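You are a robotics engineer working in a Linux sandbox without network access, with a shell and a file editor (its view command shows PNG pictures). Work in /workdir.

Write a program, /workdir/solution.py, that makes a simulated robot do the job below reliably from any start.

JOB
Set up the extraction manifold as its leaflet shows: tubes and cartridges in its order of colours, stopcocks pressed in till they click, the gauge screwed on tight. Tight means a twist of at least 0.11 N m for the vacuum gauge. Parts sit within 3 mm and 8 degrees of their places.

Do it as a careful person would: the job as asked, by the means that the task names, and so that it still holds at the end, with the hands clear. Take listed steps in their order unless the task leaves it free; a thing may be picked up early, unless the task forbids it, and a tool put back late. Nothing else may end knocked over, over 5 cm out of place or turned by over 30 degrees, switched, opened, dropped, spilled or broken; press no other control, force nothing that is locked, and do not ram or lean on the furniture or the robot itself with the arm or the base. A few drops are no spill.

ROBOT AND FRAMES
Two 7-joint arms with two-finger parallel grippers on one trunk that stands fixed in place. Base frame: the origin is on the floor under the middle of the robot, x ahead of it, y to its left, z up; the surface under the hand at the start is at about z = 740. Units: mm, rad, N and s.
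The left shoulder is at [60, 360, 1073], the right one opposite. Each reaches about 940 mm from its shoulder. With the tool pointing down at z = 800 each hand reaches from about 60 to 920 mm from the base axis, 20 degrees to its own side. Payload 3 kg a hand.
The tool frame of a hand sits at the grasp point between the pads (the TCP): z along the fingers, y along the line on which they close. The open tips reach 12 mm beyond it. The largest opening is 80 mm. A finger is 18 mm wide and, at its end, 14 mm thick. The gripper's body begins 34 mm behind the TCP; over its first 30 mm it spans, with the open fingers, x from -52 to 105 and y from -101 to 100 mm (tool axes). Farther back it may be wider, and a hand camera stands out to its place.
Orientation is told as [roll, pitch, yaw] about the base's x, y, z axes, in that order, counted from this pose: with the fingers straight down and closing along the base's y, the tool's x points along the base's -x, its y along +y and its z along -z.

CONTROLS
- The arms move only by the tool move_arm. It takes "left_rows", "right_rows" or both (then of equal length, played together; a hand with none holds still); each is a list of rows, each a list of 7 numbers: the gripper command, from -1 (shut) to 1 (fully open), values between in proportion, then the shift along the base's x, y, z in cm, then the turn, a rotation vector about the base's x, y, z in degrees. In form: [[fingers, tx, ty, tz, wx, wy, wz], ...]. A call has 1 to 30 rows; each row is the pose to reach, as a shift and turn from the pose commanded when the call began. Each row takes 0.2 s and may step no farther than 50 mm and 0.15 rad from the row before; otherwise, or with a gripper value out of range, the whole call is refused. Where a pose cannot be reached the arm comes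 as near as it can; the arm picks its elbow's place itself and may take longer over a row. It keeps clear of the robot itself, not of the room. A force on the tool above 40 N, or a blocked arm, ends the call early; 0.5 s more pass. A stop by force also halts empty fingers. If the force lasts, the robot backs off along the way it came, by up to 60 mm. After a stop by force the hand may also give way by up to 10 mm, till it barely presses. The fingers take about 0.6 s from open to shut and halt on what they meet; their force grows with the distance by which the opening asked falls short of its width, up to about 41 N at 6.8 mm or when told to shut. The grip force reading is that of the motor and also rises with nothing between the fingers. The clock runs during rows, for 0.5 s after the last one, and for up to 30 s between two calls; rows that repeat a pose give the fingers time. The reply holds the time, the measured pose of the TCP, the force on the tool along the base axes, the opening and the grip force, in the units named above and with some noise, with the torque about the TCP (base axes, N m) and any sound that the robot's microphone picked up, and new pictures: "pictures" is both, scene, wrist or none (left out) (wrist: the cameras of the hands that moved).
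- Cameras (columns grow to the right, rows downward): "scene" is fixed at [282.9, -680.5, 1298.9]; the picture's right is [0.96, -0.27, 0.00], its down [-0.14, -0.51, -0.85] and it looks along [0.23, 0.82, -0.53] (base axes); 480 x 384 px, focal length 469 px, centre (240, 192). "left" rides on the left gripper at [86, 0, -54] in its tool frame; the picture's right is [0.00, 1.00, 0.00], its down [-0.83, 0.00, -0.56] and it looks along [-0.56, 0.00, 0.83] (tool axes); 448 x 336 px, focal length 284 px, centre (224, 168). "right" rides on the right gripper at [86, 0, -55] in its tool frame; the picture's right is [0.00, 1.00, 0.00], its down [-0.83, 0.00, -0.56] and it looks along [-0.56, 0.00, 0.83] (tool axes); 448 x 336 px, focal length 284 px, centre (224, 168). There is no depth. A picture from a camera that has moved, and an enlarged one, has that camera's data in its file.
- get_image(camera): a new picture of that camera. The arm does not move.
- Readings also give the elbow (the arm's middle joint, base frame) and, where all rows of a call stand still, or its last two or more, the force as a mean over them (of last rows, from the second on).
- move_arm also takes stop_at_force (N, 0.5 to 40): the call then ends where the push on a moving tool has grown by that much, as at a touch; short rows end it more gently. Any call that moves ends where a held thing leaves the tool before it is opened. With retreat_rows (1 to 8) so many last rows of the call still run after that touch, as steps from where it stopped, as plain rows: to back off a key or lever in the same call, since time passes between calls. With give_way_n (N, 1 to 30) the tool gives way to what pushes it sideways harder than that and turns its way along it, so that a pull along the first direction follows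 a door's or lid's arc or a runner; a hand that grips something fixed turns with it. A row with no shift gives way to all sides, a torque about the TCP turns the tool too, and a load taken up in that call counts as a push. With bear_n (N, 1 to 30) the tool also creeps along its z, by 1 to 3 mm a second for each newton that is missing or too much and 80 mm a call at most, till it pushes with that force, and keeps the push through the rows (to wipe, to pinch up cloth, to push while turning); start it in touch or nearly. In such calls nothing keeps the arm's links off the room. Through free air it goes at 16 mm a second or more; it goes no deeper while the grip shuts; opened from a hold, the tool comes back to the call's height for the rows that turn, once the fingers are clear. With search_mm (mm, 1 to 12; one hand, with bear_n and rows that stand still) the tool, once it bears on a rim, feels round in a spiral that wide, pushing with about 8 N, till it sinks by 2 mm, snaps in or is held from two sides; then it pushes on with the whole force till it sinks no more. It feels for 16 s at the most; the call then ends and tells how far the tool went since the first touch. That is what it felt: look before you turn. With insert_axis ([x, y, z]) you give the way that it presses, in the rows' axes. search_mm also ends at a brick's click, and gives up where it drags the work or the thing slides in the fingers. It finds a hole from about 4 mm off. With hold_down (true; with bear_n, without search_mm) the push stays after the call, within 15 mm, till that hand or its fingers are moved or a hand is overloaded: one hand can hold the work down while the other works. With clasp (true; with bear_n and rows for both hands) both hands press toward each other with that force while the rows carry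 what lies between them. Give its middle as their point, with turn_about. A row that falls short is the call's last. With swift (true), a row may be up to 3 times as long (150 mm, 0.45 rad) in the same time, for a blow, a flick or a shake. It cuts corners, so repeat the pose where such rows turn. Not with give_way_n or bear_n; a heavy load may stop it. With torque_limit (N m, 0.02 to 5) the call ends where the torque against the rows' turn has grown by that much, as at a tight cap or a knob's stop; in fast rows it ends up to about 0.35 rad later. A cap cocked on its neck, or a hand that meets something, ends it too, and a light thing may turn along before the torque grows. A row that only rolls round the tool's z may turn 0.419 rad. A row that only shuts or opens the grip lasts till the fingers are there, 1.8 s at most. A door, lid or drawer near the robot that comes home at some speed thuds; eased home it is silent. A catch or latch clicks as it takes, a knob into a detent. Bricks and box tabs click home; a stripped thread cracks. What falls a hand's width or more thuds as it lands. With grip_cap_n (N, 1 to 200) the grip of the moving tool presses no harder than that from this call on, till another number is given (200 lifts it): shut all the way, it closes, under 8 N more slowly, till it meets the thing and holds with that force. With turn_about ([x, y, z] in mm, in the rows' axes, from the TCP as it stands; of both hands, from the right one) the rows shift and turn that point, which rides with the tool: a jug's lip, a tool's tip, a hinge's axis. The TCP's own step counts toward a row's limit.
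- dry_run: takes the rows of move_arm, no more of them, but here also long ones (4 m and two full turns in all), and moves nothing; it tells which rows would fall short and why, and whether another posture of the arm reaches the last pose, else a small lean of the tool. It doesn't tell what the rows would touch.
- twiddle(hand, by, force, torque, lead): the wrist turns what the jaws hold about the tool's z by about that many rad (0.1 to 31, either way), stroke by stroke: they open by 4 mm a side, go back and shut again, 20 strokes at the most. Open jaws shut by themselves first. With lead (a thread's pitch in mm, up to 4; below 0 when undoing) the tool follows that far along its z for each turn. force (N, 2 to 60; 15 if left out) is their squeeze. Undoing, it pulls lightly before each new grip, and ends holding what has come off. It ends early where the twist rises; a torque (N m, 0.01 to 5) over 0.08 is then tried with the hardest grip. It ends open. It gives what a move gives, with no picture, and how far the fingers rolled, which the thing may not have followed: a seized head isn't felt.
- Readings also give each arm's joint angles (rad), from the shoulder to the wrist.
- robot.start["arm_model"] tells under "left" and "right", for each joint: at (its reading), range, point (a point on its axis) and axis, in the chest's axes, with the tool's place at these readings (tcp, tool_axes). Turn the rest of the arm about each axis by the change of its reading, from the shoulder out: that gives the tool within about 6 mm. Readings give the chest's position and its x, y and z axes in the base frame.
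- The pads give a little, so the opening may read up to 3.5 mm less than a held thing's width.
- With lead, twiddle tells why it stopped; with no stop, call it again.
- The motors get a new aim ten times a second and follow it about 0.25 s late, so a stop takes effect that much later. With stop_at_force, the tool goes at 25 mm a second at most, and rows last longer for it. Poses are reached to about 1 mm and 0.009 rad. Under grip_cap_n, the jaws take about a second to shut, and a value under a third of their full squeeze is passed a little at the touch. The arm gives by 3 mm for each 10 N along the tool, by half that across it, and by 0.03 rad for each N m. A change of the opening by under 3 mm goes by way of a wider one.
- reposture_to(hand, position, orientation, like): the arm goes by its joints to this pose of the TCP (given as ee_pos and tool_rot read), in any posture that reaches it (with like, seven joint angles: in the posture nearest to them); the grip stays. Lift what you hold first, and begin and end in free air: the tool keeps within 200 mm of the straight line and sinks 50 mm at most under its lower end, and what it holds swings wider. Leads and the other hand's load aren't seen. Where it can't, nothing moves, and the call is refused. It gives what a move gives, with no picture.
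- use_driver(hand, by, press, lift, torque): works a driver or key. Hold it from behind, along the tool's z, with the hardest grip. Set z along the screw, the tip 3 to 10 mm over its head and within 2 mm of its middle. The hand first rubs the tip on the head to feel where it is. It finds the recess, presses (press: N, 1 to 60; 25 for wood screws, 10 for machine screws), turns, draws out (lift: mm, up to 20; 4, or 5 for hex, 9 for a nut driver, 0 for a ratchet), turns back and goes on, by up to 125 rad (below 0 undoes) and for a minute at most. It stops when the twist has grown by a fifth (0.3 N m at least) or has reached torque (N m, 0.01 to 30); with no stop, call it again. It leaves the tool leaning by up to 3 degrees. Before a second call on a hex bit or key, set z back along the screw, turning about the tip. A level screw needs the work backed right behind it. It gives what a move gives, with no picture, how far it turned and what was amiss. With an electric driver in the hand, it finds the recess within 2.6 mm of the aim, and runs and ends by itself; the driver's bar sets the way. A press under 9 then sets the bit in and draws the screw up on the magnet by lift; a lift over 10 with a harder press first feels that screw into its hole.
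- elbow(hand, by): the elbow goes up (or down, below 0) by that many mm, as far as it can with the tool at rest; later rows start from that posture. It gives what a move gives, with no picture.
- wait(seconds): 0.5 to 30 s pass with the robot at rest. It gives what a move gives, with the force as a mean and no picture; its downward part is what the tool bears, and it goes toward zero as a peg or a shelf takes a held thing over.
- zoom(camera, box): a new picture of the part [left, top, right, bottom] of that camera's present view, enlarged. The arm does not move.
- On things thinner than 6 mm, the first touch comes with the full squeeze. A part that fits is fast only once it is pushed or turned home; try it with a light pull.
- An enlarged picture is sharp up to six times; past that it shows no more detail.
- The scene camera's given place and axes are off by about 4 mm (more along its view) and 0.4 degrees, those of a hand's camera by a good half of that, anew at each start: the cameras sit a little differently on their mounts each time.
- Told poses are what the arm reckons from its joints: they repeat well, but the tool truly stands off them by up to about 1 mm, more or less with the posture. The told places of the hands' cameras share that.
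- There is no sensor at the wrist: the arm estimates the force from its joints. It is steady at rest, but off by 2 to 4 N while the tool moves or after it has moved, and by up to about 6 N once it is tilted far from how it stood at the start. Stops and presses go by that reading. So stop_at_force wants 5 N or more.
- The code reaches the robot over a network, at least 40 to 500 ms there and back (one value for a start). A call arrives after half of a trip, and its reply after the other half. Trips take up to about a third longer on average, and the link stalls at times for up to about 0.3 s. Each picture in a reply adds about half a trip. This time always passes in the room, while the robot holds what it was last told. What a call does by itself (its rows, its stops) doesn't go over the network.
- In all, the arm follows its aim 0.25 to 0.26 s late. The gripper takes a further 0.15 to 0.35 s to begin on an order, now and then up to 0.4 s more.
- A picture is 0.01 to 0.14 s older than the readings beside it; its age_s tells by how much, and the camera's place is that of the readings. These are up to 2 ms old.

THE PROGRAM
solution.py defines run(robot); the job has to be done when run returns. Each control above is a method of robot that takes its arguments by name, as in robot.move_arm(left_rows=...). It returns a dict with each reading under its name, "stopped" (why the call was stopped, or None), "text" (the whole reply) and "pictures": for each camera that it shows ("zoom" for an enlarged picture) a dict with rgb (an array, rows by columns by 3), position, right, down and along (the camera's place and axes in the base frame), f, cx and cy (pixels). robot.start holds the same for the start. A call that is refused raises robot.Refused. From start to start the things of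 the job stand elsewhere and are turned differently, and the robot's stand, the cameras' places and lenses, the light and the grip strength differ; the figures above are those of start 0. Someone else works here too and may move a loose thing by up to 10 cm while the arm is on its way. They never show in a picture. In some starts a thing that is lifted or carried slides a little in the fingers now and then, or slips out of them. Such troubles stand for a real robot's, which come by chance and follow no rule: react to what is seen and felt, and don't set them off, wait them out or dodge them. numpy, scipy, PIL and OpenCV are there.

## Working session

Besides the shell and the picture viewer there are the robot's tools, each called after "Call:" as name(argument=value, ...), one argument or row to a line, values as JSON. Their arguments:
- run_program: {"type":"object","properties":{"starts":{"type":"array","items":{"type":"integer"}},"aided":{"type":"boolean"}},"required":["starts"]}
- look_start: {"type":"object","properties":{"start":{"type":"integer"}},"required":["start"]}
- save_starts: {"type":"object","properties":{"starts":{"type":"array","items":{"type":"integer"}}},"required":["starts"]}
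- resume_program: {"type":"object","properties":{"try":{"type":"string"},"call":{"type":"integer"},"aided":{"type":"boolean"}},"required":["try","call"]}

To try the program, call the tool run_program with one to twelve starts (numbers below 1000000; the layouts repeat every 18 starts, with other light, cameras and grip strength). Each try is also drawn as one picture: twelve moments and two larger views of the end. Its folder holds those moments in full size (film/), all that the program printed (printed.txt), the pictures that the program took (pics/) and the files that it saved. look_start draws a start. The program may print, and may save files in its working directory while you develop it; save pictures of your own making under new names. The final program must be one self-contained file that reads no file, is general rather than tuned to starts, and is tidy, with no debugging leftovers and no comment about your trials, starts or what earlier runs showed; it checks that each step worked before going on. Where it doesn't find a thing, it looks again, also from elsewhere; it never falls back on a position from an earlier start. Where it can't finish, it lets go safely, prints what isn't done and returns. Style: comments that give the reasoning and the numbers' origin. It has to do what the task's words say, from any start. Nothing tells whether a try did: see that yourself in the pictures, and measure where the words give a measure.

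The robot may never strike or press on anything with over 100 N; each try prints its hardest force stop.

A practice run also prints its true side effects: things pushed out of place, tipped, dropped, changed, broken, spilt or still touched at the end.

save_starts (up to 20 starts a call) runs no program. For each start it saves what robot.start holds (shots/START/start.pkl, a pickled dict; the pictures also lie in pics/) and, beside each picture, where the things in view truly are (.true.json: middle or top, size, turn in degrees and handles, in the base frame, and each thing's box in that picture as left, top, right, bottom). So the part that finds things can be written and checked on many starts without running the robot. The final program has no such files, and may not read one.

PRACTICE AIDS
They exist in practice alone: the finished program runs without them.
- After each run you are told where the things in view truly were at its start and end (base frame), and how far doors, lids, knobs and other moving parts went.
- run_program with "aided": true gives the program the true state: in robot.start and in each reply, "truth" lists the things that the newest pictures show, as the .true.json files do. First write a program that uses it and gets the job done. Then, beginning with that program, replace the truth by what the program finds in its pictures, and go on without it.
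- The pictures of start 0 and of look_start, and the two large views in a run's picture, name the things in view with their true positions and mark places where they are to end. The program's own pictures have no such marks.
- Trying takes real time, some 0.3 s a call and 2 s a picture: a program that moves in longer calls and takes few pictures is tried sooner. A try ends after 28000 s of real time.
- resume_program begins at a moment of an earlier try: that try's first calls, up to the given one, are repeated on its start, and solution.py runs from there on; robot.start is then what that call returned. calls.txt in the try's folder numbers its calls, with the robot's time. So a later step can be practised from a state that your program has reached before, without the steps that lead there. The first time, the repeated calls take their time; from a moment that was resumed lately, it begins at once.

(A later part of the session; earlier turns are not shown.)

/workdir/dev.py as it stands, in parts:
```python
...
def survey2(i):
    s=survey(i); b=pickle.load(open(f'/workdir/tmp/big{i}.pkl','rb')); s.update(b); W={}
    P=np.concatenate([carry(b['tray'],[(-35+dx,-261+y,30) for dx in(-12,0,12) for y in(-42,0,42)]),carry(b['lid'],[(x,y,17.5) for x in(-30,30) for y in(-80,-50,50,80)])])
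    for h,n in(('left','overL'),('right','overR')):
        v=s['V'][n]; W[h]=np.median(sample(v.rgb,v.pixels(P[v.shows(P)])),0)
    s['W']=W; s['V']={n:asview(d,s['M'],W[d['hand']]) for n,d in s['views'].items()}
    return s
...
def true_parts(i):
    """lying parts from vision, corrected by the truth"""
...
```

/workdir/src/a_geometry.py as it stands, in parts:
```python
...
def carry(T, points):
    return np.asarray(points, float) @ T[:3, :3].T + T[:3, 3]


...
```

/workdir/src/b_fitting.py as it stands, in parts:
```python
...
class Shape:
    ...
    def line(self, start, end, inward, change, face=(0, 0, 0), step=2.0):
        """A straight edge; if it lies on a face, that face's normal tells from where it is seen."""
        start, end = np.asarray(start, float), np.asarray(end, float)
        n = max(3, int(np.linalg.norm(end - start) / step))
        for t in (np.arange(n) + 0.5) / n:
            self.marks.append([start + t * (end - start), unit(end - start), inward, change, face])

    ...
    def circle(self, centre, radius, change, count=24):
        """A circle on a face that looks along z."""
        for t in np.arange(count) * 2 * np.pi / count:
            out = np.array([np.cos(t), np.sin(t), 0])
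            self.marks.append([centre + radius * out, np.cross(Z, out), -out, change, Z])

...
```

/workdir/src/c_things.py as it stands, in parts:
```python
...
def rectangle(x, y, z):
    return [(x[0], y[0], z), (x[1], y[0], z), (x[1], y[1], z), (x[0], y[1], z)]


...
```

```bash
cd /workdir && cat src/c_things.py src/d_arm.py
```

```text
# --------------------------------------------------------------------------------------------------
# The kit's parts, as measured in enlarged pictures. Each stands upright on its own origin; the long
# ones lie along y, with the tank's front toward -x and its valve toward -y.
# --------------------------------------------------------------------------------------------------

TRAY_DEPTH, RIM_HEIGHT = 6.0, 3.0       # the tray's floor over the table, and its rim over the floor
TANK_TOP = 133.0
PLACES = (69.0, 29.0, -29.0, -69.0)     # y of the carrier's holes and the lid's ports, left to right
RACK_PLACES = [np.array([60.0, -261.0 + y, 0.0]) for y in (63, 21, -21, -63)]       # tubes on the tray
COLOURS = {'red': (0, 1, 0), 'yellow': (0, 0, 1), 'green': (0, -1, 0), 'blue': (0, 0, -1)}     # as changes


def rectangle(x, y, z):
    return [(x[0], y[0], z), (x[1], y[0], z), (x[1], y[1], z), (x[0], y[1], z)]


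def make_tray():
    """The tray with its three racks; the origin is on its floor where the tank stands."""
    shape = Shape()
    x, y = (-205, 115), (-358, 342)
    shape.polygon(rectangle(x, y, RIM_HEIGHT / 2), DARK, step=12)
    shape.solids.append(box(x, y, (-TRAY_DEPTH, 0)))
    for k, inward in ((0, 5), (1, -5)):
        shape.solids.append(box((x[k], x[k] + inward), y, (0, RIM_HEIGHT)))
        shape.solids.append(box(x, (y[k], y[k] + inward), (0, RIM_HEIGHT)))
    for middle, half_x, half_y, top in ((60, 16, 79, 26), (-35, 16, 79, 30), (-125, 10, 73, 11)):
        shape.block(box((middle - half_x, middle + half_x), (-261 - half_y, -261 + half_y), (0, top)), BRIGHT, 1, 6)
    for place in RACK_PLACES:
        shape.circle(np.array([-35, place[1], 30]), 8.7, DARK, 10)
    return shape


def make_tank():
    shape = Shape()
    glass = (0.3, -1, 0)                # a little lighter and greener than what lies behind it
    shape.boxes.append((box((-44, 44), (-98, 98), (2.5, TANK_TOP)), glass, 1.5, 3))
    for x, y in itertools.product((-30, 30), (-80, 80)):
        shape.circle(np.array([x, y, 2.5]), 8, DARK, 16)
    shape.block(box((-11, 11), (-156, -130), (48, 71.5)), COLOURS['yellow'], 1.5)
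    return shape


# Glass hides nothing, so the tank's bulk is kept apart from its shape: body, valve, pipe and spout.
TANK_BULK = [box((-44, 44), (-98, 98), (0, TANK_TOP)), box((-11, 11), (-156, -130), (48, 71.5)),
             rod((0, -143, 70), (0, -143, 82), 5), rod((0, -130, 60), (0, -98, 60), 6),
             rod((0, -143, 60), (38, -143, 60), 5)]


def make_lid():
    shape = Shape()
    shape.block(box((-44, 44), (-98, 98), (5, 17.5)), BRIGHT, 1, 4)
    shape.solids += [box((-37, 37), (-91, 91), (0, 5)), box((-21, 21), (-7, 7), (17.5, 43))]
    for y in PLACES:
        shape.circle(np.array([0, y, 16.8]), 2.6, DARK, 10)
    return shape


def make_carrier():
    shape = Shape()
    shape.block(box((-20, 20), (-88, 88), (50, 56)), BRIGHT, 1, 4)
    shape.block(box((-34, 34), (-88, 88), (0, 3.4)), BRIGHT, 0.5, 4)
    shape.solids += [box((-7, 7), (-7, 7), (3.4, 112))]
    for y in PLACES:
        shape.circle(np.array([0, y, 56]), 8.9, DARK, 20)
    return shape


def make_gauge():
    shape = Shape()
    shape.solids += [rod(11 * Z, 32 * Z, 20), rod(0 * Z, 11 * Z, 9)]
    shape.circle(32 * Z, 17.5, BRIGHT, 48)
    return shape


def make_tube(colour):
    shape = Shape()
    shape.barrel(54, 96, 8.1, COLOURS[colour])
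    shape.solids.append(rod(0 * Z, 100 * Z, 8))
    return shape


def make_stopcock():
    """The origin is at the shoulder over the tip, and the handle points along x."""
    shape = Shape()
    shape.barrel(0, 25, 7, COLOURS['yellow'], step=1)
    shape.barrel(-8.6, 0, 2.2, COLOURS['yellow'], (True, False), 1)
    shape.block(box((5, 16.8), (-2.3, 2.3), (3.1, 9.9)), (-0.3, -1, -0.3), 0.5, 0.6)
    return shape


def make_cartridge(colour):
    """The origin is at the shoulder over the tip."""
    shape = Shape()
    shape.barrel(19.5, 61.2, 7.85, COLOURS[colour], (False, False))
    shape.band(19.5, 7.85, 1, COLOURS[colour])
    shape.band(61.2, 7.85, -1, COLOURS[colour])
    shape.barrel(0, 19.5, 7.8, ANY, (True, False))
    shape.barrel(65.5, 67.5, 10.5, ANY)
    shape.barrel(-8.3, 0, 2.2, ANY, (True, False), 1)
    shape.solids.append(rod(61.2 * Z, 65.5 * Z, 7.8))
    return shape


def on_board(u, v):
    """A point of the leaflet, u to the right of its middle and v up its 30 degree slope."""
    u, v = np.broadcast_arrays(u, v)
    return np.stack([0.5 * v, -u, 3 + 0.866 * v], -1)


def make_leaflet():
    """The origin is on the table under the middle of the board's foot. It is known by its dark prints."""
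    shape, face = Shape(), np.array([-0.866, 0, 0.5])
    tank = np.array([(-192, 200), (-192, 236), (-180, 248), (-125, 235), (-125, 199), (-137, 187.5)])
    for corners in (tank, tank + (100.5, 0), tank + (201, 0), [(-195, 277), (124, 277), (124, 296), (-195, 296)],
                    [(8, 15), (147, 15), (147, 77), (8, 77)],
                    [(-138, 27), (-138, 58), (-128, 66), (-78, 57), (-78, 27), (-88, 17)]):
        shape.polygon(on_board(*np.transpose(corners)), DARK, face, 8)
    shape.solids.append(Solid(pose(on_board(0, 151) - 4 * face, axes(on_board(0, 1) - 3 * Z, face)), (3, 212, 153)))
    shape.solids.append(box((20, 160), (-150, 150), (0, 30)))       # its foot plate
    return shape


TRAY, TANK, LID, CARRIER, GAUGE, STOPCOCK, LEAFLET = (
    make_tray(), make_tank(), make_lid(), make_carrier(), make_gauge(), make_stopcock(), make_leaflet())
TUBES = {colour: make_tube(colour) for colour in COLOURS}
CARTRIDGES = {colour: make_cartridge(colour) for colour in COLOURS}


# How each colour leans on the two colour differences of `tones`.
HUES = {'red': unit((1, 0.5)), 'yellow': unit((0.3, 1)), 'green': unit((-1, 0.15)), 'blue': unit((-0.3, -1)),
        'teal': unit((-1, -0.55))}


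def hue(tone, name):
    """How strongly these tones have that colour; nothing if they are over 25 degrees off it."""
    along = tone[..., 1:] @ HUES[name]
    return np.where(along > 0.9 * np.linalg.norm(tone[..., 1:], axis=-1), along, 0)


def colour_of(tone):
    """The label colour that these samples show, or None. Labels measure 0.5 to 1, greys under 0.1."""
    amounts = {name: hue(tone, name).mean() for name in COLOURS}
    best = max(amounts, key=amounts.get)
    return best if amounts[best] > 0.12 else None


def spots(view, kind, height, screens):
    """Places at about this height that have the colour of a cartridge's label or of a stopcock."""
    tone = view.tones.copy()
    scale = np.linalg.norm(view.point(view.centre, height) - view.eye) / view.f         # mm a pixel
    if kind == 'stopcock':
        # Its teal handle is small and its beige body pale, so both are taken against their surroundings.
        small = cv2.resize(np.clip(128 + 255 * tone, 0, 255).astype(np.uint8), None, fx=scale / 4, fy=scale / 4)
        tone -= (cv2.resize(cv2.medianBlur(small, 17), tone.shape[1::-1]) - np.float32(128)) / 255
        beige = hue(tone, 'yellow')
        amount, least = 2 * hue(tone, 'teal') + np.where(beige < 0.3, beige, 0), 0.06
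    else:
        amount, least = hue(tone, kind), 0.2
    amount = cv2.GaussianBlur((amount * view.clear).astype(np.float32), (0, 0), 5 / scale)
    peaks = (amount > least) & (amount >= cv2.dilate(amount, np.ones((int(22 / scale) | 1,) * 2)))
    pixels = np.argwhere(peaks)[np.argsort(-amount[peaks]), ::-1] + 0.5
    points = view.point(pixels, height)
    return points[view.shows(points, screens)]


def middle_of(shape):
    """A lying part's middle, on its axis."""
    return 12.0 * Z if shape is STOPCOCK else 36.0 * Z


def lying_poses(shape, place):
    """The ways in which a stopcock or a cartridge may lie on level ground at this place.

    A stopcock rolls till its handle touches, 16 degrees under the level, on either side; a
    cartridge's flange lifts its top by 2.3 degrees.
    """
    rolls, slope, height = ((74, -74), 0.0, 7.0) if shape is STOPCOCK else ((0,), 2.3, 9.2)
    for yaw, roll in itertools.product(range(0, 360, 10), rolls):
        R = about(Z, yaw) @ about(Y, 90 - slope) @ about(Z, roll)
        yield pose(place + height * Z - R @ middle_of(shape), R)


def fit_lying(shape, guess, views, reach, screens, level=True):
    """Fits a lying part. Unless it lies on level ground, its height and slope are left free too."""
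    spread = (4, 4, 0.5, 5, 1, 6) if level else (4, 4, 3, 20, 10, 6)
    return fit(shape, guess, views, reach, spread, axes(Z, guess[:3, 2]), screens, middle_of(shape))


# --------------------------------------------------------------------------------------------------
# An arm: its hand's bulk, its reach, its moves and its camera
# --------------------------------------------------------------------------------------------------

# The hand camera in the tool frame, as told; its axes are right, down and along.
MOUNT = pose((86, 0, -54.5), axes((-0.5625, 0, 0.8268), Y))
POSTURE = np.array([0.3, 0.0, 0.0, 2.0, 0.0, 1.2, 0.0])        # elbow up, all joints far from their ends


def fingers(gap):
    """Pad, slanted shank and root of both fingers, in the tool frame."""
    solids = []
    for side in (-1, 1):
        for x, inner, outer, z in ((9, 0, 15, (-5.5, 12.2)), (10, 7, 21, (-15, -5.5)), (10.5, 10, 26.5, (-34, -15))):
            solids.append(box((-x, x), (side * (gap / 2 + inner), side * (gap / 2 + outer)), z))
    return solids


# The rest of the hand, measured in pictures that one hand took of the other.
HAND = [box((-19, 19), (-102, 102), (-60, -34)), box((-32, 32), (-104, 104), (-112, -60)),     # body
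        box((-53, -30), (-18, 18), (-82, -44)),                                                 # side box
        Solid(pose((95.5, 0, -66.5), MOUNT[:3, :3]), (12.5, 14, 12.5)),                         # camera
        rod((30, 0, -95), (85, 0, -72), 8),                                                     # its stalk
        rod((0, 0, -110), (0, 0, -170), 46), rod((0, 0, -135), (-66, 66, -135), 26),            # flange, grip
        rod((0, 0, -170), (0, 0, -280), 62)]                                                    # wrist


class Arm:
    def __init__(self, robot, name):
        self.robot, self.name, self.side = robot, name, 1 if name == 'left' else -1
        model = robot.start['arm_model'][name]
        chest = pose(robot.start['chest position'], np.transpose(robot.start['chest axes']))
        self.model_joints, self.limits = np.array(model['at']), np.array(model['range'])
        self.pivots, self.hinges = carry(chest, model['point']), np.array(model['axis']) @ chest[:3, :3].T
        self.model_tool = chest @ pose(model['tcp'], np.transpose(model['tool_axes']))
        self.mount, self.white = MOUNT, np.full(3, 210.0)
        self.opening = 80.0
        self.note(robot.start)

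    def note(self, reply):
        self.reply = reply
        turn = Rotation.from_euler('xyz', reply[self.name + '_tool_rot']).as_matrix()
        self.tool = pose(reply[self.name + '_ee_pos'], turn @ DOWN)
        self.joints = np.array(reply[self.name + '_joint angles'])
        self.gap, self.force = reply[self.name + '_finger_gap'], np.array(reply[self.name + '_contact_force'])
        return reply

    def kinematics(self, joints):
        """Tool poses and Jacobians for rows of joint angles."""
        T = np.tile(np.eye(4), (len(joints), 1, 1))
        hinges, pivots = [], []
        for k in range(7):
            hinges.append(T[:, :3, :3] @ self.hinges[k])
            pivots.append(T[:, :3, :3] @ self.pivots[k] + T[:, :3, 3])
            step = np.tile(np.eye(4), (len(joints), 1, 1))
            step[:, :3, :3] = Rotation.from_rotvec(
                np.outer(joints[:, k] - self.model_joints[k], self.hinges[k])).as_matrix()
            step[:, :3, 3] = self.pivots[k] - step[:, :3, :3] @ self.pivots[k]
            T = T @ step
        T = T @ self.model_tool
        hinges, levers = np.stack(hinges, 2), T[:, :3, 3:] - np.stack(pivots, 2)
        return T, np.concatenate([np.cross(hinges, levers, axis=1), 300 * hinges], 1)

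    def solve(self, goals, seed=POSTURE):
        """Joint angles for these tool poses, and how far each set stays from the joints' ends (rad).

        Damped least squares, with a radian counted as 300 mm. Where a pose is out of reach the
        margin is negative. The last joint turns freely and is brought into its range at the end.
        """
        goals = np.asarray(goals)
        joints = np.broadcast_to(seed, (len(goals), 7)).copy()
        low, high = self.limits[:6].T
        for k in range(40):
            T, J = self.kinematics(joints)
            turn = Rotation.from_matrix(goals[:, :3, :3] @ T[:, :3, :3].transpose(0, 2, 1)).as_rotvec()
            miss = np.concatenate([goals[:, :3, 3] - T[:, :3, 3], 300 * turn], 1)
            ease = np.zeros_like(joints)
            if k < 30:
                ease[:, :6] = (np.maximum(low + 0.5 - joints[:, :6], 0) - np.maximum(joints[:, :6] - high + 0.5, 0)) / 2
                ease[:, 2] -= 0.1 * joints[:, 2]
            rest = miss - np.einsum('nij,nj->ni', J, ease)
            push = np.linalg.solve(J @ J.transpose(0, 2, 1) + 20.0 ** 2 * np.eye(6), rest[..., None])
            step = ease + (J.transpose(0, 2, 1) @ push)[..., 0]
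            joints += step / np.maximum(np.abs(step[:, :6]).max(1, keepdims=True) / 0.3, 1)
            joints[:, :6] = np.clip(joints[:, :6], low, high)
        middle = self.limits[6].mean()
        joints[:, 6] = middle + wrapped(joints[:, 6] - middle, 2 * np.pi)
        margin = np.minimum(joints - self.limits[:, 0], self.limits[:, 1] - joints).min(1)
        return joints, np.where(np.linalg.norm(miss, axis=1) < 1, margin, -1.0)

    def rows(self, poses):
        """Rows to these poses, counted from where the tool stands."""
        return [[self.opening / 40 - 1, *(T[:3, 3] - self.tool[:3, 3]) / 10,
                 *np.degrees(rotvec(T[:3, :3] @ self.tool[:3, :3].T))] for T in poses]

    def move(self, *goals, step=45.0, opening=None, hold=0, **options):
        """Straight moves through the goals. Returns why the arm was stopped, or None."""
        if opening is not None:
            self.opening = opening
        poses, last = [], self.tool
        for goal in goals:
            shift, turn = goal[:3, 3] - last[:3, 3], rotvec(goal[:3, :3] @ last[:3, :3].T)
            count = int(max(np.linalg.norm(shift) / step, np.linalg.norm(turn) / 0.135)) + 1
            poses += [nudged(last, np.r_[shift, np.degrees(turn)] * k / count, last[:3, 3])
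                      for k in range(1, count + 1)]
            last = goal
        poses += [last] * hold
        # 23 rows turn by less than half a turn, which keeps the rotation vectors unambiguous.
        for k in range(0, len(poses), 23):
            self.note(self.robot.move_arm(**{self.name + '_rows': self.rows(poses[k:k + 23])}, **options))
            if self.reply['stopped']:
                return self.reply['stopped']
        return None

    def view(self, picture):
        return View(picture, self.tool @ self.mount, self.white, [s.at(self.tool) for s in fingers(self.gap)])

    def look(self, points=None):
        """A picture from this hand, enlarged to the points if there are any."""
        size, f = np.array([448.0, 336.0]), 283.5
        low, high = np.zeros(2), size
        if points is not None:
            seen = carry(inverse(self.tool @ self.mount), points)
            pixels = size / 2 + f * seen[:, :2] / np.maximum(seen[:, 2:], 1)
            half = size / 2 * np.clip((np.ptp(pixels, axis=0) / size).max(), 1 / 6, 1)     # sharp up to six times
            middle = np.clip((pixels.max(0) + pixels.min(0)) / 2, half, size - half)
            low, high = middle - half, middle + half
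        return self.zoom([*low, *high])

    def zoom(self, box_):
        return self.view(self.robot.zoom(camera=self.name, box=[float(b) for b in box_])['pictures']['zoom'])
```

```bash
cd /workdir && cat dev.py devlog.py build.sh x6.py
```

```text
"""Development helpers: load src modules into one namespace."""
import glob, pickle, sys, json, time
for f in sorted(glob.glob('/workdir/src/*.py')): exec(compile(open(f).read(),f,'exec'))
from meas import sheet, ld
np.set_printoptions(suppress=True,precision=2,linewidth=170)
NOM=pose((86,0,-54.5),np.array([[0,1,0],[-.8268,0,-.5625],[-.5625,0,.8268]]).T)
NOM[:3,:3]=Rotation.from_matrix(NOM[:3,:3]).as_matrix()
def told(s,h): return pose(s[h+'_ee_pos'],Rotation.from_euler('xyz',s[h+'_tool_rot']).as_matrix()@DOWN)
def which(c,s): return min(['left','right'],key=lambda h:np.linalg.norm(np.array(s[h+'_ee_pos'])-c['position']))
def draw(view,items,scale=1,screens=()):
    im=cv2.resize(view.rgb,None,fx=scale,fy=scale,interpolation=cv2.INTER_CUBIC)
    for sh,T in items:
        e=sh.outline(carry(inverse(T),view.eye)); P=carry(T,e[:,0]); P=P[view.shows(P,screens)]
        for u in view.pixels(P)*scale-.5: cv2.circle(im,tuple(int(x*16) for x in u),14,(255,0,255),-1,cv2.LINE_AA,4)
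    return im
def show(T): return f"{T[:3,3].round(2)} r{np.degrees(rotvec(T[:3,:3])).round(2)}"
def _pads(gap,yb=9.72,x=8.75,zt=12.0,zr=-5.4,rho=4.0,yr=8.4):
    s=Shape()
    for k in (-1,1):
        y=lambda d:k*(gap/2+d)
        s.line((x,y(yb),-5),(x,y(yb),7),-k*Y,DARK,step=.6)
        m=unit([66,0,80])
        s.line(np.array([x-rho,y(2.5),zt-rho])+rho*m,np.array([x-rho,y(9),zt-rho])+rho*m,-Z,DARK,step=.5)
        s.line((-x,y(2),zr),(-x,y(7.5),zr),Z,DARK,step=.5)
        s.line((-7.5,y(yr),zr),(7.5,y(yr),zr),-k*Y,DARK,step=1)
    return s
def mounts(i):
    s=pickle.load(open(f'/workdir/shots/{i}/start.pkl','rb')); M={}
    for h in ['right','left']:
        c=s['pictures'][h]
        T,q=fit(_pads(s[h+'_finger_gap']),pose(),[View(c,NOM,np.percentile(c['rgb'],95)*np.ones(3))],7,(3,3,3,.25,.25,.25),pivot=NOM[:3,3],rounds=4)
        M[h]=inverse(T)@NOM
    return M
def vw(run,n,M,white=(210,210,210)):
    c,s=ld(run,n); h=which(c,s); return View(c,told(s,h)@M[h],white)
def asview(d,M=None,white=(210,210,210)):
    cam=d['tool']@M[d['hand']] if M else d['camera']
    v=View(d,cam,white,[Solid(*s) for s in d.get('screens',())]); v.hand=d.get('hand')
    if 'clear' in d: v.clear=d['clear']
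    return v
def survey(i):
    f=[g for r in ('009','010','011') for g in glob.glob(f'/workdir/runs/{r}_start{i}/log.pkl')][0]
    log=pickle.load(open(f,'rb'))[0]; M={}
    for h in ['left','right']:
        d=log['views']['fing'+h]
        T,q=fit(_pads(d['gap']),pose(),[View(d,NOM,np.percentile(d['rgb'],95)*np.ones(3))],7,(3,3,3,.25,.25,.25),pivot=NOM[:3,3],rounds=4)
        M[h]=inverse(T)@NOM
    log['M']=M
    log['V']={n:asview(d,M) for n,d in log['views'].items()}
    log['things']=lambda n:[t for t in log['truth'].values() if n in t['name']]
    return log
def survey2(i):
    s=survey(i); b=pickle.load(open(f'/workdir/tmp/big{i}.pkl','rb')); s.update(b); W={}
    P=np.concatenate([carry(b['tray'],[(-35+dx,-261+y,30) for dx in(-12,0,12) for y in(-42,0,42)]),carry(b['lid'],[(x,y,17.5) for x in(-30,30) for y in(-80,-50,50,80)])])
    for h,n in(('left','overL'),('right','overR')):
        v=s['V'][n]; W[h]=np.median(sample(v.rgb,v.pixels(P[v.shows(P)])),0)
    s['W']=W; s['V']={n:asview(d,s['M'],W[d['hand']]) for n,d in s['views'].items()}
    return s
def screens_of(s):
    K=s['tray']
    return [x.at(s['tank']) for x in TANK_BULK]+[x.at(s['leaflet']) for x in LEAFLET.solids]+[x.at(s['lid']) for x in LID.solids]+[x.at(s['carrier']) for x in CARRIER.solids]+[x.at(s['gauge']) for x in GAUGE.solids]+[x.at(K) for x in TRAY.solids[5:]]+[rod(carry(K,p),carry(K,p+100*Z),9) for p in RACK_PLACES]
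def true_parts(i):
    """lying parts from vision, corrected by the truth"""
    tr,hits=pickle.load(open(f'/workdir/tmp/hits{i}.pkl','rb')); parts=pickle.load(open(f'/workdir/tmp/parts{i}.pkl','rb')); out=[]
    for k,(t,(kind,T)) in enumerate(zip(tr,parts)):
        c=(5,0,8) if kind=='stopcock' else (0,0,29.5)
        if np.linalg.norm((carry(T,c)-t['centre'])[:2])>10 or kind!='stopcock':
            H=[h for h in hits[k] if np.linalg.norm((carry(h[2],c)-t['centre'])[:2])<8]; T2=max(H,key=lambda h:h[1])[2]
            if angle(T2[:3,2],T[:3,2])>30: T=T2
        a=T[:3,2]; a=unit(a*(1,1,0))*np.sin(np.radians(t['tilt']))+Z*np.cos(np.radians(t['tilt']))
        R=axes(a,T[:3,0]); out.append((kind,pose(np.array(t['centre'])-R@c,R)))
    return out


# ---- development only ----
import pickle as _pickle
np.set_printoptions(suppress=True, precision=2, linewidth=200)
def keep(name, *things): _pickle.dump(things, open(name + '.pkl', 'wb'))
def vdump(v): return dict(rgb=v.rgb, f=v.f, cx=v.centre[0], cy=v.centre[1], camera=v.camera, clear=v.clear)
def extra(r): return [l for l in r['text'].split('\n') if l and not l.startswith(('left', 'right', 'chest', 'time'))]
def say(a, what=''):
    print(f"[{a.reply.get('time')}] {what} {a.name} p{a.tool[:3,3].round(1)} z{a.tool[:3,2].round(2)} F{a.force} gap {a.gap} gf {a.reply[a.name+'_grasp_force']} stop {a.reply['stopped']} {extra(a.reply)}")
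#!/bin/bash
# build.sh [experiment.py]: concatenates the modules (and an experiment) into solution.py
cd /workdir
if [ -n "$1" ]; then cat src/*.py devlog.py "$1" > solution.py; else cat src/*.py > solution.py; fi
python -c "import ast;ast.parse(open('solution.py').read())" && wc -l solution.py
def run(robot):
    L,Rr=Arm(robot,'left'),Arm(robot,'right')
    def tr(n):
        r=robot.get_image(camera='scene'); o=[(t['centre'],t['yaw'],t['tilt']) for t in r['truth'] if n in t['name']]; print('   truth',n,o); return o
    K=np.array([550,108,746.]); YAW=about(Z,-90)@DOWN
    Rr.move(pose((300,-500,1120),DOWN)); L.note(Rr.reply)
    P=lambda x,y,z,R=YAW:pose(K+(x,y,z),R)
    L.move(P(-41.5,0,250),opening=30,hold=1); say(L,'hover')
    L.move(P(-41.5,0,145)); L.look(K+np.array([[-70,-30,133],[0,30,133]]))
    L.move(P(-41.5,0,118),stop_at_force=10); say(L,'down')
    L.move(L.tool,opening=0,hold=3); say(L,'shut'); print(L.reply['left_moment'])
    L.move(P(-41.5,0,138),step=5,hold=3); say(L,'lifted'); print(L.reply['left_moment']); tr('tank')
    L.move(P(-41.5,0,200),step=20,hold=3); say(L,'lifted'); print(L.reply['left_moment']); tr('tank')
    L.move(P(-41.5,150,200),P(-41.5,0,200),step=30,hold=3); say(L,'moved'); print(L.reply['left_moment']); tr('tank')
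    L.move(P(-41.5,0,130),step=20)
    L.move(P(-41.5,0,110),stop_at_force=12); say(L,'set'); tr('tank')
    L.move(L.tool,opening=30,hold=3); L.move(P(-41.5,0,250)); say(L,'off'); t=tr('tank')
    K=np.array([t[0][0][0],t[0][0][1]+29,746.])
    # carrier
    C=np.array([460,338,746.])
    L.move(pose(C+(0,0,250),YAW),pose(C+(0,0,130),YAW)); L.move(pose(C+(0,0,108),YAW),stop_at_force=10); say(L,'at post')
    L.move(L.tool,opening=0,hold=3); say(L,'shut')
    L.move(pose(C+(0,0,265),YAW),step=25,hold=2); say(L,'lifted'); L.move(P(0,0,265),hold=1); L.look()
    L.move(P(0,0,230),stop_at_force=8); say(L,'in'); L.move(P(0,0,130),step=15); say(L,'in'); L.move(P(0,0,105),stop_at_force=8); say(L,'down'); tr('carrier')
    L.move(L.tool,opening=20,hold=3); L.move(P(0,0,260)); tr('carrier'); L.look(K+np.array([[-60,-110,100],[60,110,100]]))
    # tubes
    for k,j in enumerate((2,0,3,1)):
        B=np.array([550,108,746.])+RACK_PLACES[j]
        L.move(pose(B+(0,0,260),YAW),pose(B+(0,0,120),YAW),opening=26); L.move(pose(B+(0,0,98),YAW),stop_at_force=10); say(L,'at tube')
        L.move(L.tool,opening=0,hold=3,grip_cap_n=20); say(L,'shut')
        L.move(pose(B+(0,0,135),YAW),step=15); L.move(pose(B+(0,0,245),YAW),P(0,PLACES[k],245),P(0,PLACES[k],175),hold=1)
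        if k==0: L.look()
        L.move(P(0,PLACES[k],95),stop_at_force=8); say(L,'down')
        L.move(L.tool,opening=21,hold=3); say(L,'open'); L.move(P(0,PLACES[k],260))
    tr('tube'); L.look(K+np.array([[-60,-110,100],[60,110,100]]))
    # lid
    C=np.array([585,338,746.])
    L.move(pose(C+(0,0,260),DOWN),pose(C+(0,0,60),DOWN),opening=30); L.move(pose(C+(0,0,34),DOWN),stop_at_force=10); say(L,'at lid')
    L.move(L.tool,opening=0,hold=3,grip_cap_n=200); say(L,'shut')
    L.move(pose(C+(0,0,190),DOWN),step=25,hold=2); say(L,'lifted'); L.move(P(0,0,190,DOWN),P(0,0,175,DOWN),hold=1); L.look()
    L.move(P(0,0,150,DOWN),stop_at_force=8); say(L,'down')
    L.move(L.tool,opening=30,hold=3); L.move(P(0,0,260,DOWN)); tr('lid'); tr('tank'); L.look()
```

View /workdir/runs/012_start2/film.png

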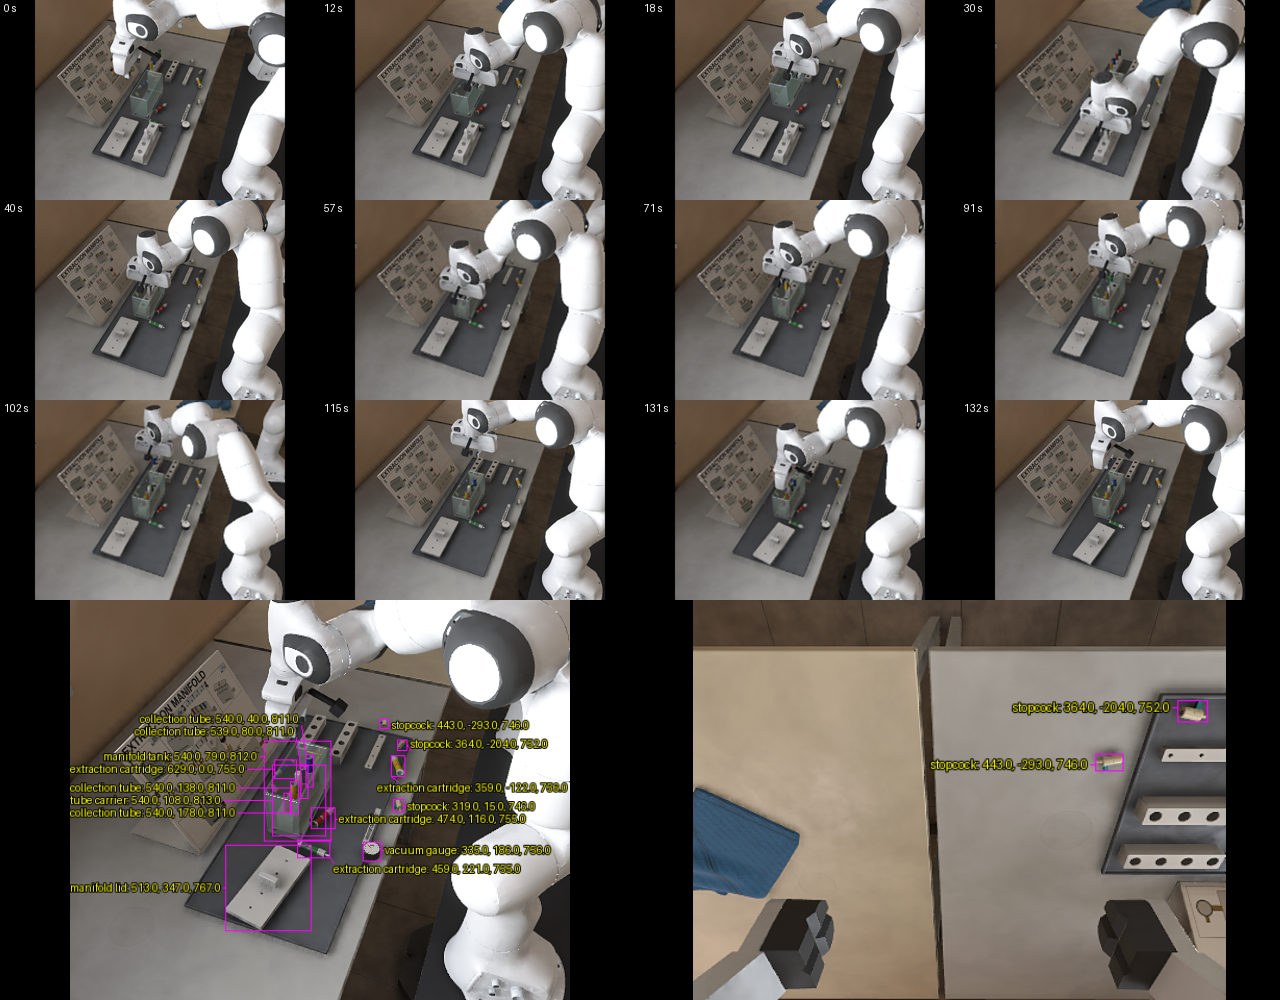

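```bash
cd /workdir && cat x5.py; cat tmp/t2.py; cat tmp/t3.py; cat tmp/t4.py; cat tmp/t5.py; cat mont.py; cat meas.py
```

```text
import time as _t
def run(robot):
    L,Rr=Arm(robot,'left'),Arm(robot,'right')
    log={'start':robot.start,'views':{},'truth':{}}
    def truth(r):
        for t in r.get('truth') or []: log['truth'][(t['name'],tuple(t['centre']))]=t
    truth(robot.start)
    def shot(a,name,pts=None,box_=None):
        if box_ is not None: v=a.zoom(box_)
        elif pts is None:
            r=robot.get_image(camera=a.name); truth(r); v=a.view(r['pictures'][a.name])
        else: v=a.look(pts)
        d=vdump(v); d.update(hand=a.name,tool=a.tool,gap=a.gap); log['views'][name]=d
        return v
    def aim(a,eye,way,rolls=range(0,360,30)):
        C=[pose(eye,axes(way,about(Z,r)@Y))@inverse(MOUNT) for r in rolls]
        j,m=a.solve(C)
        cost=np.abs(j-a.joints).max(1)+10*np.maximum(.3-m,0)
        k=cost.argmin(); T=C[k]
        t0=a.reply['time']
        rot=Rotation.from_matrix(T[:3,:3]@DOWN).as_euler('xyz')
        try:
            a.note(robot.reposture_to(hand=a.name,position=T[:3,3].tolist(),orientation=rot.tolist(),like=j[k].tolist()))
            print(a.name,'rep',round(a.reply['time']-t0,1),'dq',cost[k].round(2),'err',(a.tool-T)[:3,3].round(1),(a.joints-j[k]).round(2),extra(a.reply),file=open('log.txt','a'))
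        except robot.Refused as e:
            print('refused',e); a.move(T)
    aim(L,(520,280,1260),-Z,[0]); Rr.note(L.reply)
    aim(Rr,(520,-200,1260),-Z,[0]); L.note(Rr.reply)
    shot(L,'overL'); shot(Rr,'overR')
    tank=[t for t in log['truth'].values() if 'tank' in t['name']][0]
    kit=np.array([tank['centre'][0],tank['centre'][1]+29,746.]); log['kit']=kit
    for a in (L,Rr):
        a.move(a.tool,opening=40,hold=3); shot(a,'fing'+a.name,box_=[112,168,336,336]); a.move(a.tool,opening=80,hold=2)
    L.note(Rr.reply)
    aim(Rr,kit+(-60,-300,430),-Z); vA=shot(Rr,'A')
    done=set()
    def closeups(a,v,pre,test):
        for k,t in log['truth'].items():
            c=np.array(t['centre'])
            if k not in done and any(n in t['name'] for n in('cartr','stopc','gauge')) and test(c-kit) and v.shows([c],margin=15)[0]:
                done.add(k); r=25 if 'cartr' not in t['name'] else 50
                shot(a,f'{pre}_{len(done)}',c+r*np.array([[1,1,0],[-1,-1,0],[1,-1,0],[-1,1,0]]))
    closeups(Rr,vA,'A',lambda c:c[1]<-120 or (c[0]<-44 and c[1]<0))
    aim(Rr,(350,-420,1200),(.56,0,-.83),[0]); L.note(Rr.reply)
    aim(L,kit+(60,40,400),-Z); vB=shot(L,'B')
    closeups(L,vB,'B',lambda c:True)
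    aim(L,kit+(-130,60,400),(.7,-.1,-.6),[0]); v=shot(L,'leaf')
    shot(L,'leafz',box_=[84,126,364,336])
    keep('log',log)
import sys; sys.path.insert(0,'/workdir')
from dev import *
FLAT=(5,5,.3,.1,.1,3)
out={}
for i in map(int,sys.argv[1:]):
    s=survey(i); V=s['V']; O=[V['overL'],V['overR']]; t0=time.time()
    sc,T=search(TRAY,[pose((600,80,746),about(Z,a)) for a in range(-30,31,3)],O,(250,300),7)[0]
    K,q=fit(TRAY,T,O,10,FLAT); t1=time.time()
    print(i,'tray',round(sc,2),round(q,2),(K[:3,3]-s['kit']).round(1),round(heading(K[:3,0]),2),f'{t1-t0:.1f}s',end=' | ')
    T,q=fit(TANK,K,[V['overL'],V['overR'],V['B']],6,FLAT); print('tank',round(q,2),(T[:3,3]-s['kit']).round(1),round(heading(T[:3,0]),2),end=' | ')
    o={'tray':K,'tank':T}
    for n,sh in(('lid',LID),('carrier',CARRIER)):
        sc,T=search(sh,[K@pose((-40,220,0),about(Z,a)) for a in range(0,180,5)],O,(200,200),5)[0]
        T,q=fit(sh,T,O,8,FLAT); tr=s['things'](n)[0]; o[n]=T
        print(n,round(sc,2),round(q,2),(T[:2,3]-tr['centre'][:2]).round(1),round(wrapped(heading(T[:3,1])-tr['yaw'],180),1),end=' | ')
    sc,T=search(GAUGE,[K@pose((-40,-60,-3))],O,(300,450),5)[0]
    T,q=fit(GAUGE,T,O,6,(5,5,3,.1,.1,.1));tr=s['things']('gauge')[0]; print('gauge',round(sc,2),round(q,2),(T[:3,3]-tr['centre']+(0,0,16)).round(1),end=' | '); o['gauge']=T
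    t2=time.time()
    sc,T=search(LEAFLET,[K@pose((190,0,-6),about(Z,a)) for a in range(-20,21,2)],[V['leaf']],(110,300),5)[0]
    T,q=fit(LEAFLET,T,[V['leaf'],V['B']],8,FLAT); o['leaflet']=T
    print('leaf',round(sc,2),round(q,2),(T[:2,3]-s['kit'][:2]).round(),round(heading(T[:3,0]),1),f'{t2-t1:.1f} {time.time()-t2:.1f}s')
    pickle.dump(o,open(f'/workdir/tmp/big{i}.pkl','wb'))
import sys; sys.path.insert(0,'/workdir')
from dev import *
for i in map(int,sys.argv[1:]):
    s=survey2(i); V=s['V']; K=s['tray']
    scr=[x.at(s['tank']) for x in TANK_BULK]+[x.at(s['leaflet']) for x in LEAFLET.solids]+[x.at(s['lid']) for x in LID.solids]+[x.at(s['carrier']) for x in CARRIER.solids]+[x.at(s['gauge']) for x in GAUGE.solids]+[x.at(K) for x in TRAY.solids[5:]]+[rod(carry(K,p),carry(K,p+100*Z),9) for p in RACK_PLACES]
    def ground(p):
        q=carry(inverse(K),p); d=max(abs(q[0]+45)-160,abs(q[1]+8)-350); return (746. if d<0 else 740.),abs(d+2.5)
    tr=s['things']('stopc')+s['things']('cartr'); C=np.array([t['centre'] for t in tr])
    hits={k:[] for k in range(len(tr))}; false=[]
    for n in ['overL','overR','A','B']:
        v=V[n]
        for kind in ['stopcock',*COLOURS]:
            sh=STOPCOCK if kind=='stopcock' else CARTRIDGES[kind]
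            P=spots(v,kind,752,scr); q=carry(inverse(K),P); P=P[(abs(q[:,0]+30)<330)&(abs(q[:,1]+50)<560)]
            for p in P[:12]:
                g,d=ground(p)
                sc,T=search(sh,lying_poses(sh,np.r_[p[:2],g]),[v],16,2.7)[0]
                c=carry(T,(5,0,8) if kind=='stopcock' else (0,0,29.5)); k=np.linalg.norm(C-c,axis=1).argmin()
                if np.linalg.norm(C[k]-c)<15 and (kind=='stopcock')==('stop' in tr[k]['name']): hits[k].append((n,sc,T,kind))
                elif sc>.3: false.append(f'{n}:{kind[:2]}{sc:.2f}{(c-K[:3,3])[:2].round()}')
    print(i,' '.join(f"{tr[k]['name'][0]}[{','.join(f'{h[0][-1]}{h[1]*100:.0f}' for h in hits[k])}]" for k in hits),'FALSE',*false)
    pickle.dump((tr,hits),open(f'/workdir/tmp/hits{i}.pkl','wb'))
import sys; sys.path.insert(0,'/workdir')
from dev import *
for i in map(int,sys.argv[1:]):
    s=survey2(i); V=s['V']; K=s['tray']; scr=screens_of(s)
    def ground(p):
        q=carry(inverse(K),p); d=max(abs(q[0]+45)-160,abs(q[1]+8)-350); return (746. if d<0 else 740.),abs(d+2.5)
    tr,hits=pickle.load(open(f'/workdir/tmp/hits{i}.pkl','rb')); ims=[]; o=[]; parts=[]
    for k,t in enumerate(tr):
        c=np.array(t['centre']); zs=[n for n in V if '_' in n]
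        n=min(zs,key=lambda n:np.linalg.norm(V[n].pixels(c)-(224,168))); v=V[n]
        kind=max(hits[k],key=lambda h:h[1])[3]; sh=STOPCOCK if kind=='stopcock' else CARTRIDGES[kind]
        P=spots(v,kind,752,scr)
        if not len(P): o.append('nospot'); P=c[None]
        p=P[np.linalg.norm(P-c,axis=1).argmin()]; g,d=ground(p); t0=time.time()
        H=search(sh,lying_poses(sh,np.r_[p[:2],g]),[v],18,2,count=40)
        H2=[H[0]]+[h for h in H if angle(h[1][:3,2],H[0][1][:3,2])>40][:1]
        F=[fit_lying(sh,T,[v],3,scr,d>(22 if kind=='stopcock' else 45)) for _,T in H2]
        T,q=max(F,key=lambda f:f[1]); cc=carry(T,(5,0,8) if kind=='stopcock' else (0,0,29.5))
        o.append(f"{kind[0]}{H2[0][0]*100:.0f}/{q*100:.0f}"+(f"({min(f[1] for f in F)*100:.0f})" if len(F)>1 else '')+f"e{np.linalg.norm((cc-c)[:2]):.1f},{(cc-c)[2]:.0f},t{angle(T[:3,2],Z)-t['tilt']:.0f}")
        ims.append(cv2.resize(draw(v,[(sh,T)],1,scr),None,fx=.5,fy=.5,interpolation=cv2.INTER_AREA)); parts.append((kind,T))
    print(i,*o); sheet(ims,f'/workdir/tmp/z{i}.png',8); pickle.dump(parts,open(f'/workdir/tmp/parts{i}.pkl','wb'))
import sys; sys.path.insert(0,'/workdir')
from dev import *
BODY=np.concatenate([h.skin(9) for h in HAND])
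class R: pass
def cands(kind,T,skews=(0,)):
    a=T[:3,2]; side=unit(np.cross(Z,a)); flat=np.cross(side,Z)
    for sk,al,ro,sg,zz in itertools.product(skews,range(-45,46,9),(0,-9,9,-18,18),(1,-1),(20,) if kind=='stopcock' else (54,40,25,10)):
        Rs=about(Z,sk); y=Rs@about(flat,ro)@side*sg; z=about(Rs@about(flat,ro)@side,al)@(Rs@about(flat,ro)@-Z)
        Rm=np.column_stack([np.cross(y,z),y,z]); p=carry(T,(0,0,zz))
        low=9*(abs(Rm[2,0])+abs(Rm[2,2]))+(13+15)*abs(Rm[2,1])*.8
        c=p+Z*max(0,low-1-(7 if kind=='stopcock' else 8.5)+1.5)
        yield (sk,al,ro,sg,zz),pose(c-3.3*z,Rm)
for i in map(int,sys.argv[1:]):
    s=survey2(i); K=pose(s['kit']); P=true_parts(i); r=R(); r.start=s['start']; A=[Arm(r,h) for h in('left','right')]
    base=[x.at(K) for x in TANK_BULK]+[x.at(s['leaflet']) for x in LEAFLET.solids]+[x.at(K) for x in TRAY.solids[5:]]+[x.at(s['gauge']) for x in GAUGE.solids]
    floor=[box((-2000,2000),(-2000,2000),(600,740)),TRAY.solids[0].at(K)]
    o=[]
    for k,(kind,T) in enumerate(P):
        others=[x.at(T2) for j,(k2,T2) in enumerate(P) if j!=k for x in (STOPCOCK if k2=='stopcock' else CARTRIDGES[k2]).solids]
        C=list(cands(kind,T)); G=np.array([c[1] for c in C]); FI=np.concatenate([f.skin(4) for f in fingers(14+10)])
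        pts=lambda S:np.einsum('nij,kj->nki',G[:,:3,:3],S)+G[:,None,:3,3]
        cb=clearance(pts(BODY),base+floor,20); cf=clearance(pts(FI),base,20); co=np.minimum(clearance(pts(BODY),others,20),clearance(pts(FI),others,20))
        ok=(cb>3)&(cf>1); reach=np.array([a.solve(G)[1]>.05 for a in A]); ok2=ok&(co>1)
        al=np.array([c[0][1] for c in C]); q=(T[:3,3]+T[:3,2]*(12 if kind=='stopcock' else 30)-s['kit'])[:2].round()
        best=lambda m:(al[m].max() if m.any() else None)
        if not (ok2&reach.any(0)&(al>=0)).any(): o.append(f"\n    {kind} at {q} top toward {heading(T[:3,2]):.0f}: best clearance {np.minimum(cb,cf+2).max():.0f} free {ok.sum()} others {ok2.sum()} maxlean L{best(ok2&reach[0])} R{best(ok2&reach[1])}")
        else: o.insert(0,f"{kind[0]}L{best(ok2&reach[0])}R{best(ok2&reach[1])}".replace('None','-'))
    print(i,*o)
import sys
from PIL import Image
def mont(files,out,cols=2,scale=1,rot=0):
    ims=[Image.open(f).convert('RGB').rotate(rot) for f in files]
    w=int(max(i.width for i in ims)*scale);h=int(max(i.height for i in ims)*scale)
    rows=(len(ims)+cols-1)//cols
    W=Image.new('RGB',(w*cols,h*rows))
    for k,i in enumerate(ims):
        W.paste(i.resize((int(i.width*scale),int(i.height*scale)),Image.LANCZOS),(w*(k%cols),h*(k//cols)))
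    W.save(out)
if __name__=='__main__':
    mont(sys.argv[5:],sys.argv[1],int(sys.argv[2]),float(sys.argv[3]),int(sys.argv[4]))
import numpy as np, cv2, pickle
from xlib import *
def proj(pic,P):
    d=np.asarray(P,float)-pic['position']; z=d@pic['along']
    return np.stack([pic['cx']+pic['f']*(d@pic['right'])/z, pic['cy']+pic['f']*(d@pic['down'])/z],-1)
def rect(pic,o,a,b,ra,rb,s,grid=10):
    """picture on the plane o + u a + v b, u to the right, v up"""
    u=np.arange(ra[0],ra[1],1/s)+.5/s; v=np.arange(rb[1],rb[0],-1/s)-.5/s
    U,V=np.meshgrid(u,v)
    P=np.asarray(o,float)+U[...,None]*np.asarray(a)+V[...,None]*np.asarray(b)
    q=proj(pic,P).astype(np.float32)-0.5
    im=cv2.remap(pic['rgb'],q[...,0],q[...,1],cv2.INTER_CUBIC)
    if grid:
        ov=im.copy()
        for g in range(int(np.ceil(ra[0]/grid))*grid,int(ra[1]),grid):
            x=int(round((g-ra[0])*s)); cv2.line(ov,(x,0),(x,im.shape[0]),(0,255,255) if g else (255,0,0),1)
        for g in range(int(np.ceil(rb[0]/grid))*grid,int(rb[1]),grid):
            y=int(round((rb[1]-g)*s)); cv2.line(ov,(0,y),(im.shape[1],y),(0,255,255) if g else (255,0,0),1)
        im=cv2.addWeighted(im,.7,ov,.3,0)
        k=1 if grid*s>28 else 2
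        for g in range(int(np.ceil(ra[0]/grid/k))*grid*k,int(ra[1]),grid*k):
            cv2.putText(im,str(g),(int((g-ra[0])*s)-8,10),0,.33,(255,255,0),1)
        for g in range(int(np.ceil(rb[0]/grid/k))*grid*k,int(rb[1]),grid*k):
            cv2.putText(im,str(g),(0,int((rb[1]-g)*s)+4),0,.33,(255,255,0),1)
    return im
def sheet(ims,out,cols=2):
    w=max(i.shape[1] for i in ims); rows=[ims[k:k+cols] for k in range(0,len(ims),cols)]
    W=max(sum(i.shape[1]+4 for i in r) for r in rows); H=sum(max(i.shape[0] for i in r)+4 for r in rows)
    S=np.zeros((H,W,3),np.uint8); y=0
    for r in rows:
        x=0
        for i in r:
            if i.ndim==2: i=np.dstack([i]*3)
            S[y:y+i.shape[0],x:x+i.shape[1]]=i; x+=i.shape[1]+4
        y+=max(i.shape[0] for i in r)+4
    cv2.imwrite(out,S[...,::-1])
def ld(run,n): return pickle.load(open(f'/workdir/runs/{run}/{n}.pkl','rb'))
```

```bash
cd /workdir
cat > tmp/t6.py <<'E'
import sys; sys.path.insert(0,'/workdir')
from dev import *
S=1.35
im=np.full((int(560*S),int(960*S),3),255,np.uint8)
px=lambda p:(int((480-p[1]-20)*S),int((260-p[0])*S))
def rc(x,y,c): cv2.rectangle(im,px((x[0],y[0])),px((x[1],y[1])),c,1)
rc((-205,115),(-358,342),(0,0,0)); rc((-44,44),(-98,98),(0,120,0)); rc((-11,11),(-156,-130),(0,120,0))
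for m,hx,hy in((60,16,79),(-35,16,79),(-125,10,73)): rc((m-hx,m+hx),(-261-hy,-261+hy),(90,90,90))
for i in range(18):
    s=survey2(i); k=s['kit']
    for kind,T in true_parts(i):
        a,b=(carry(T,(0,0,z))-k for z in((-8,25) if kind=='stopcock' else(-8,67)))
        cv2.line(im,px(a),px(b),(200,120,0) if kind=='stopcock' else (0,0,220),2); cv2.circle(im,px(b),4,(0,0,0),1)
        cv2.putText(im,str(i),px((a+b)/2),0,.4,(0,0,0),1)
    g=s['gauge'][:3,3]-k; cv2.circle(im,px(g),int(8*S),(200,0,200),1); cv2.putText(im,'g'+str(i),px(g),0,.35,(200,0,200),1)
    L=s['leaflet']; cv2.line(im,px(carry(L,(0,-210,0))-k),px(carry(L,(0,210,0))-k),(150,150,150),1)
    for n in('lid','carrier'):
        cv2.line(im,px(carry(s[n],(0,-90,0))-k),px(carry(s[n],(0,90,0))-k),(200,200,200),1)
cv2.imwrite('tmp/all.png',im[...,::-1])
E
python tmp/t6.py
```

```text
(no output)
```

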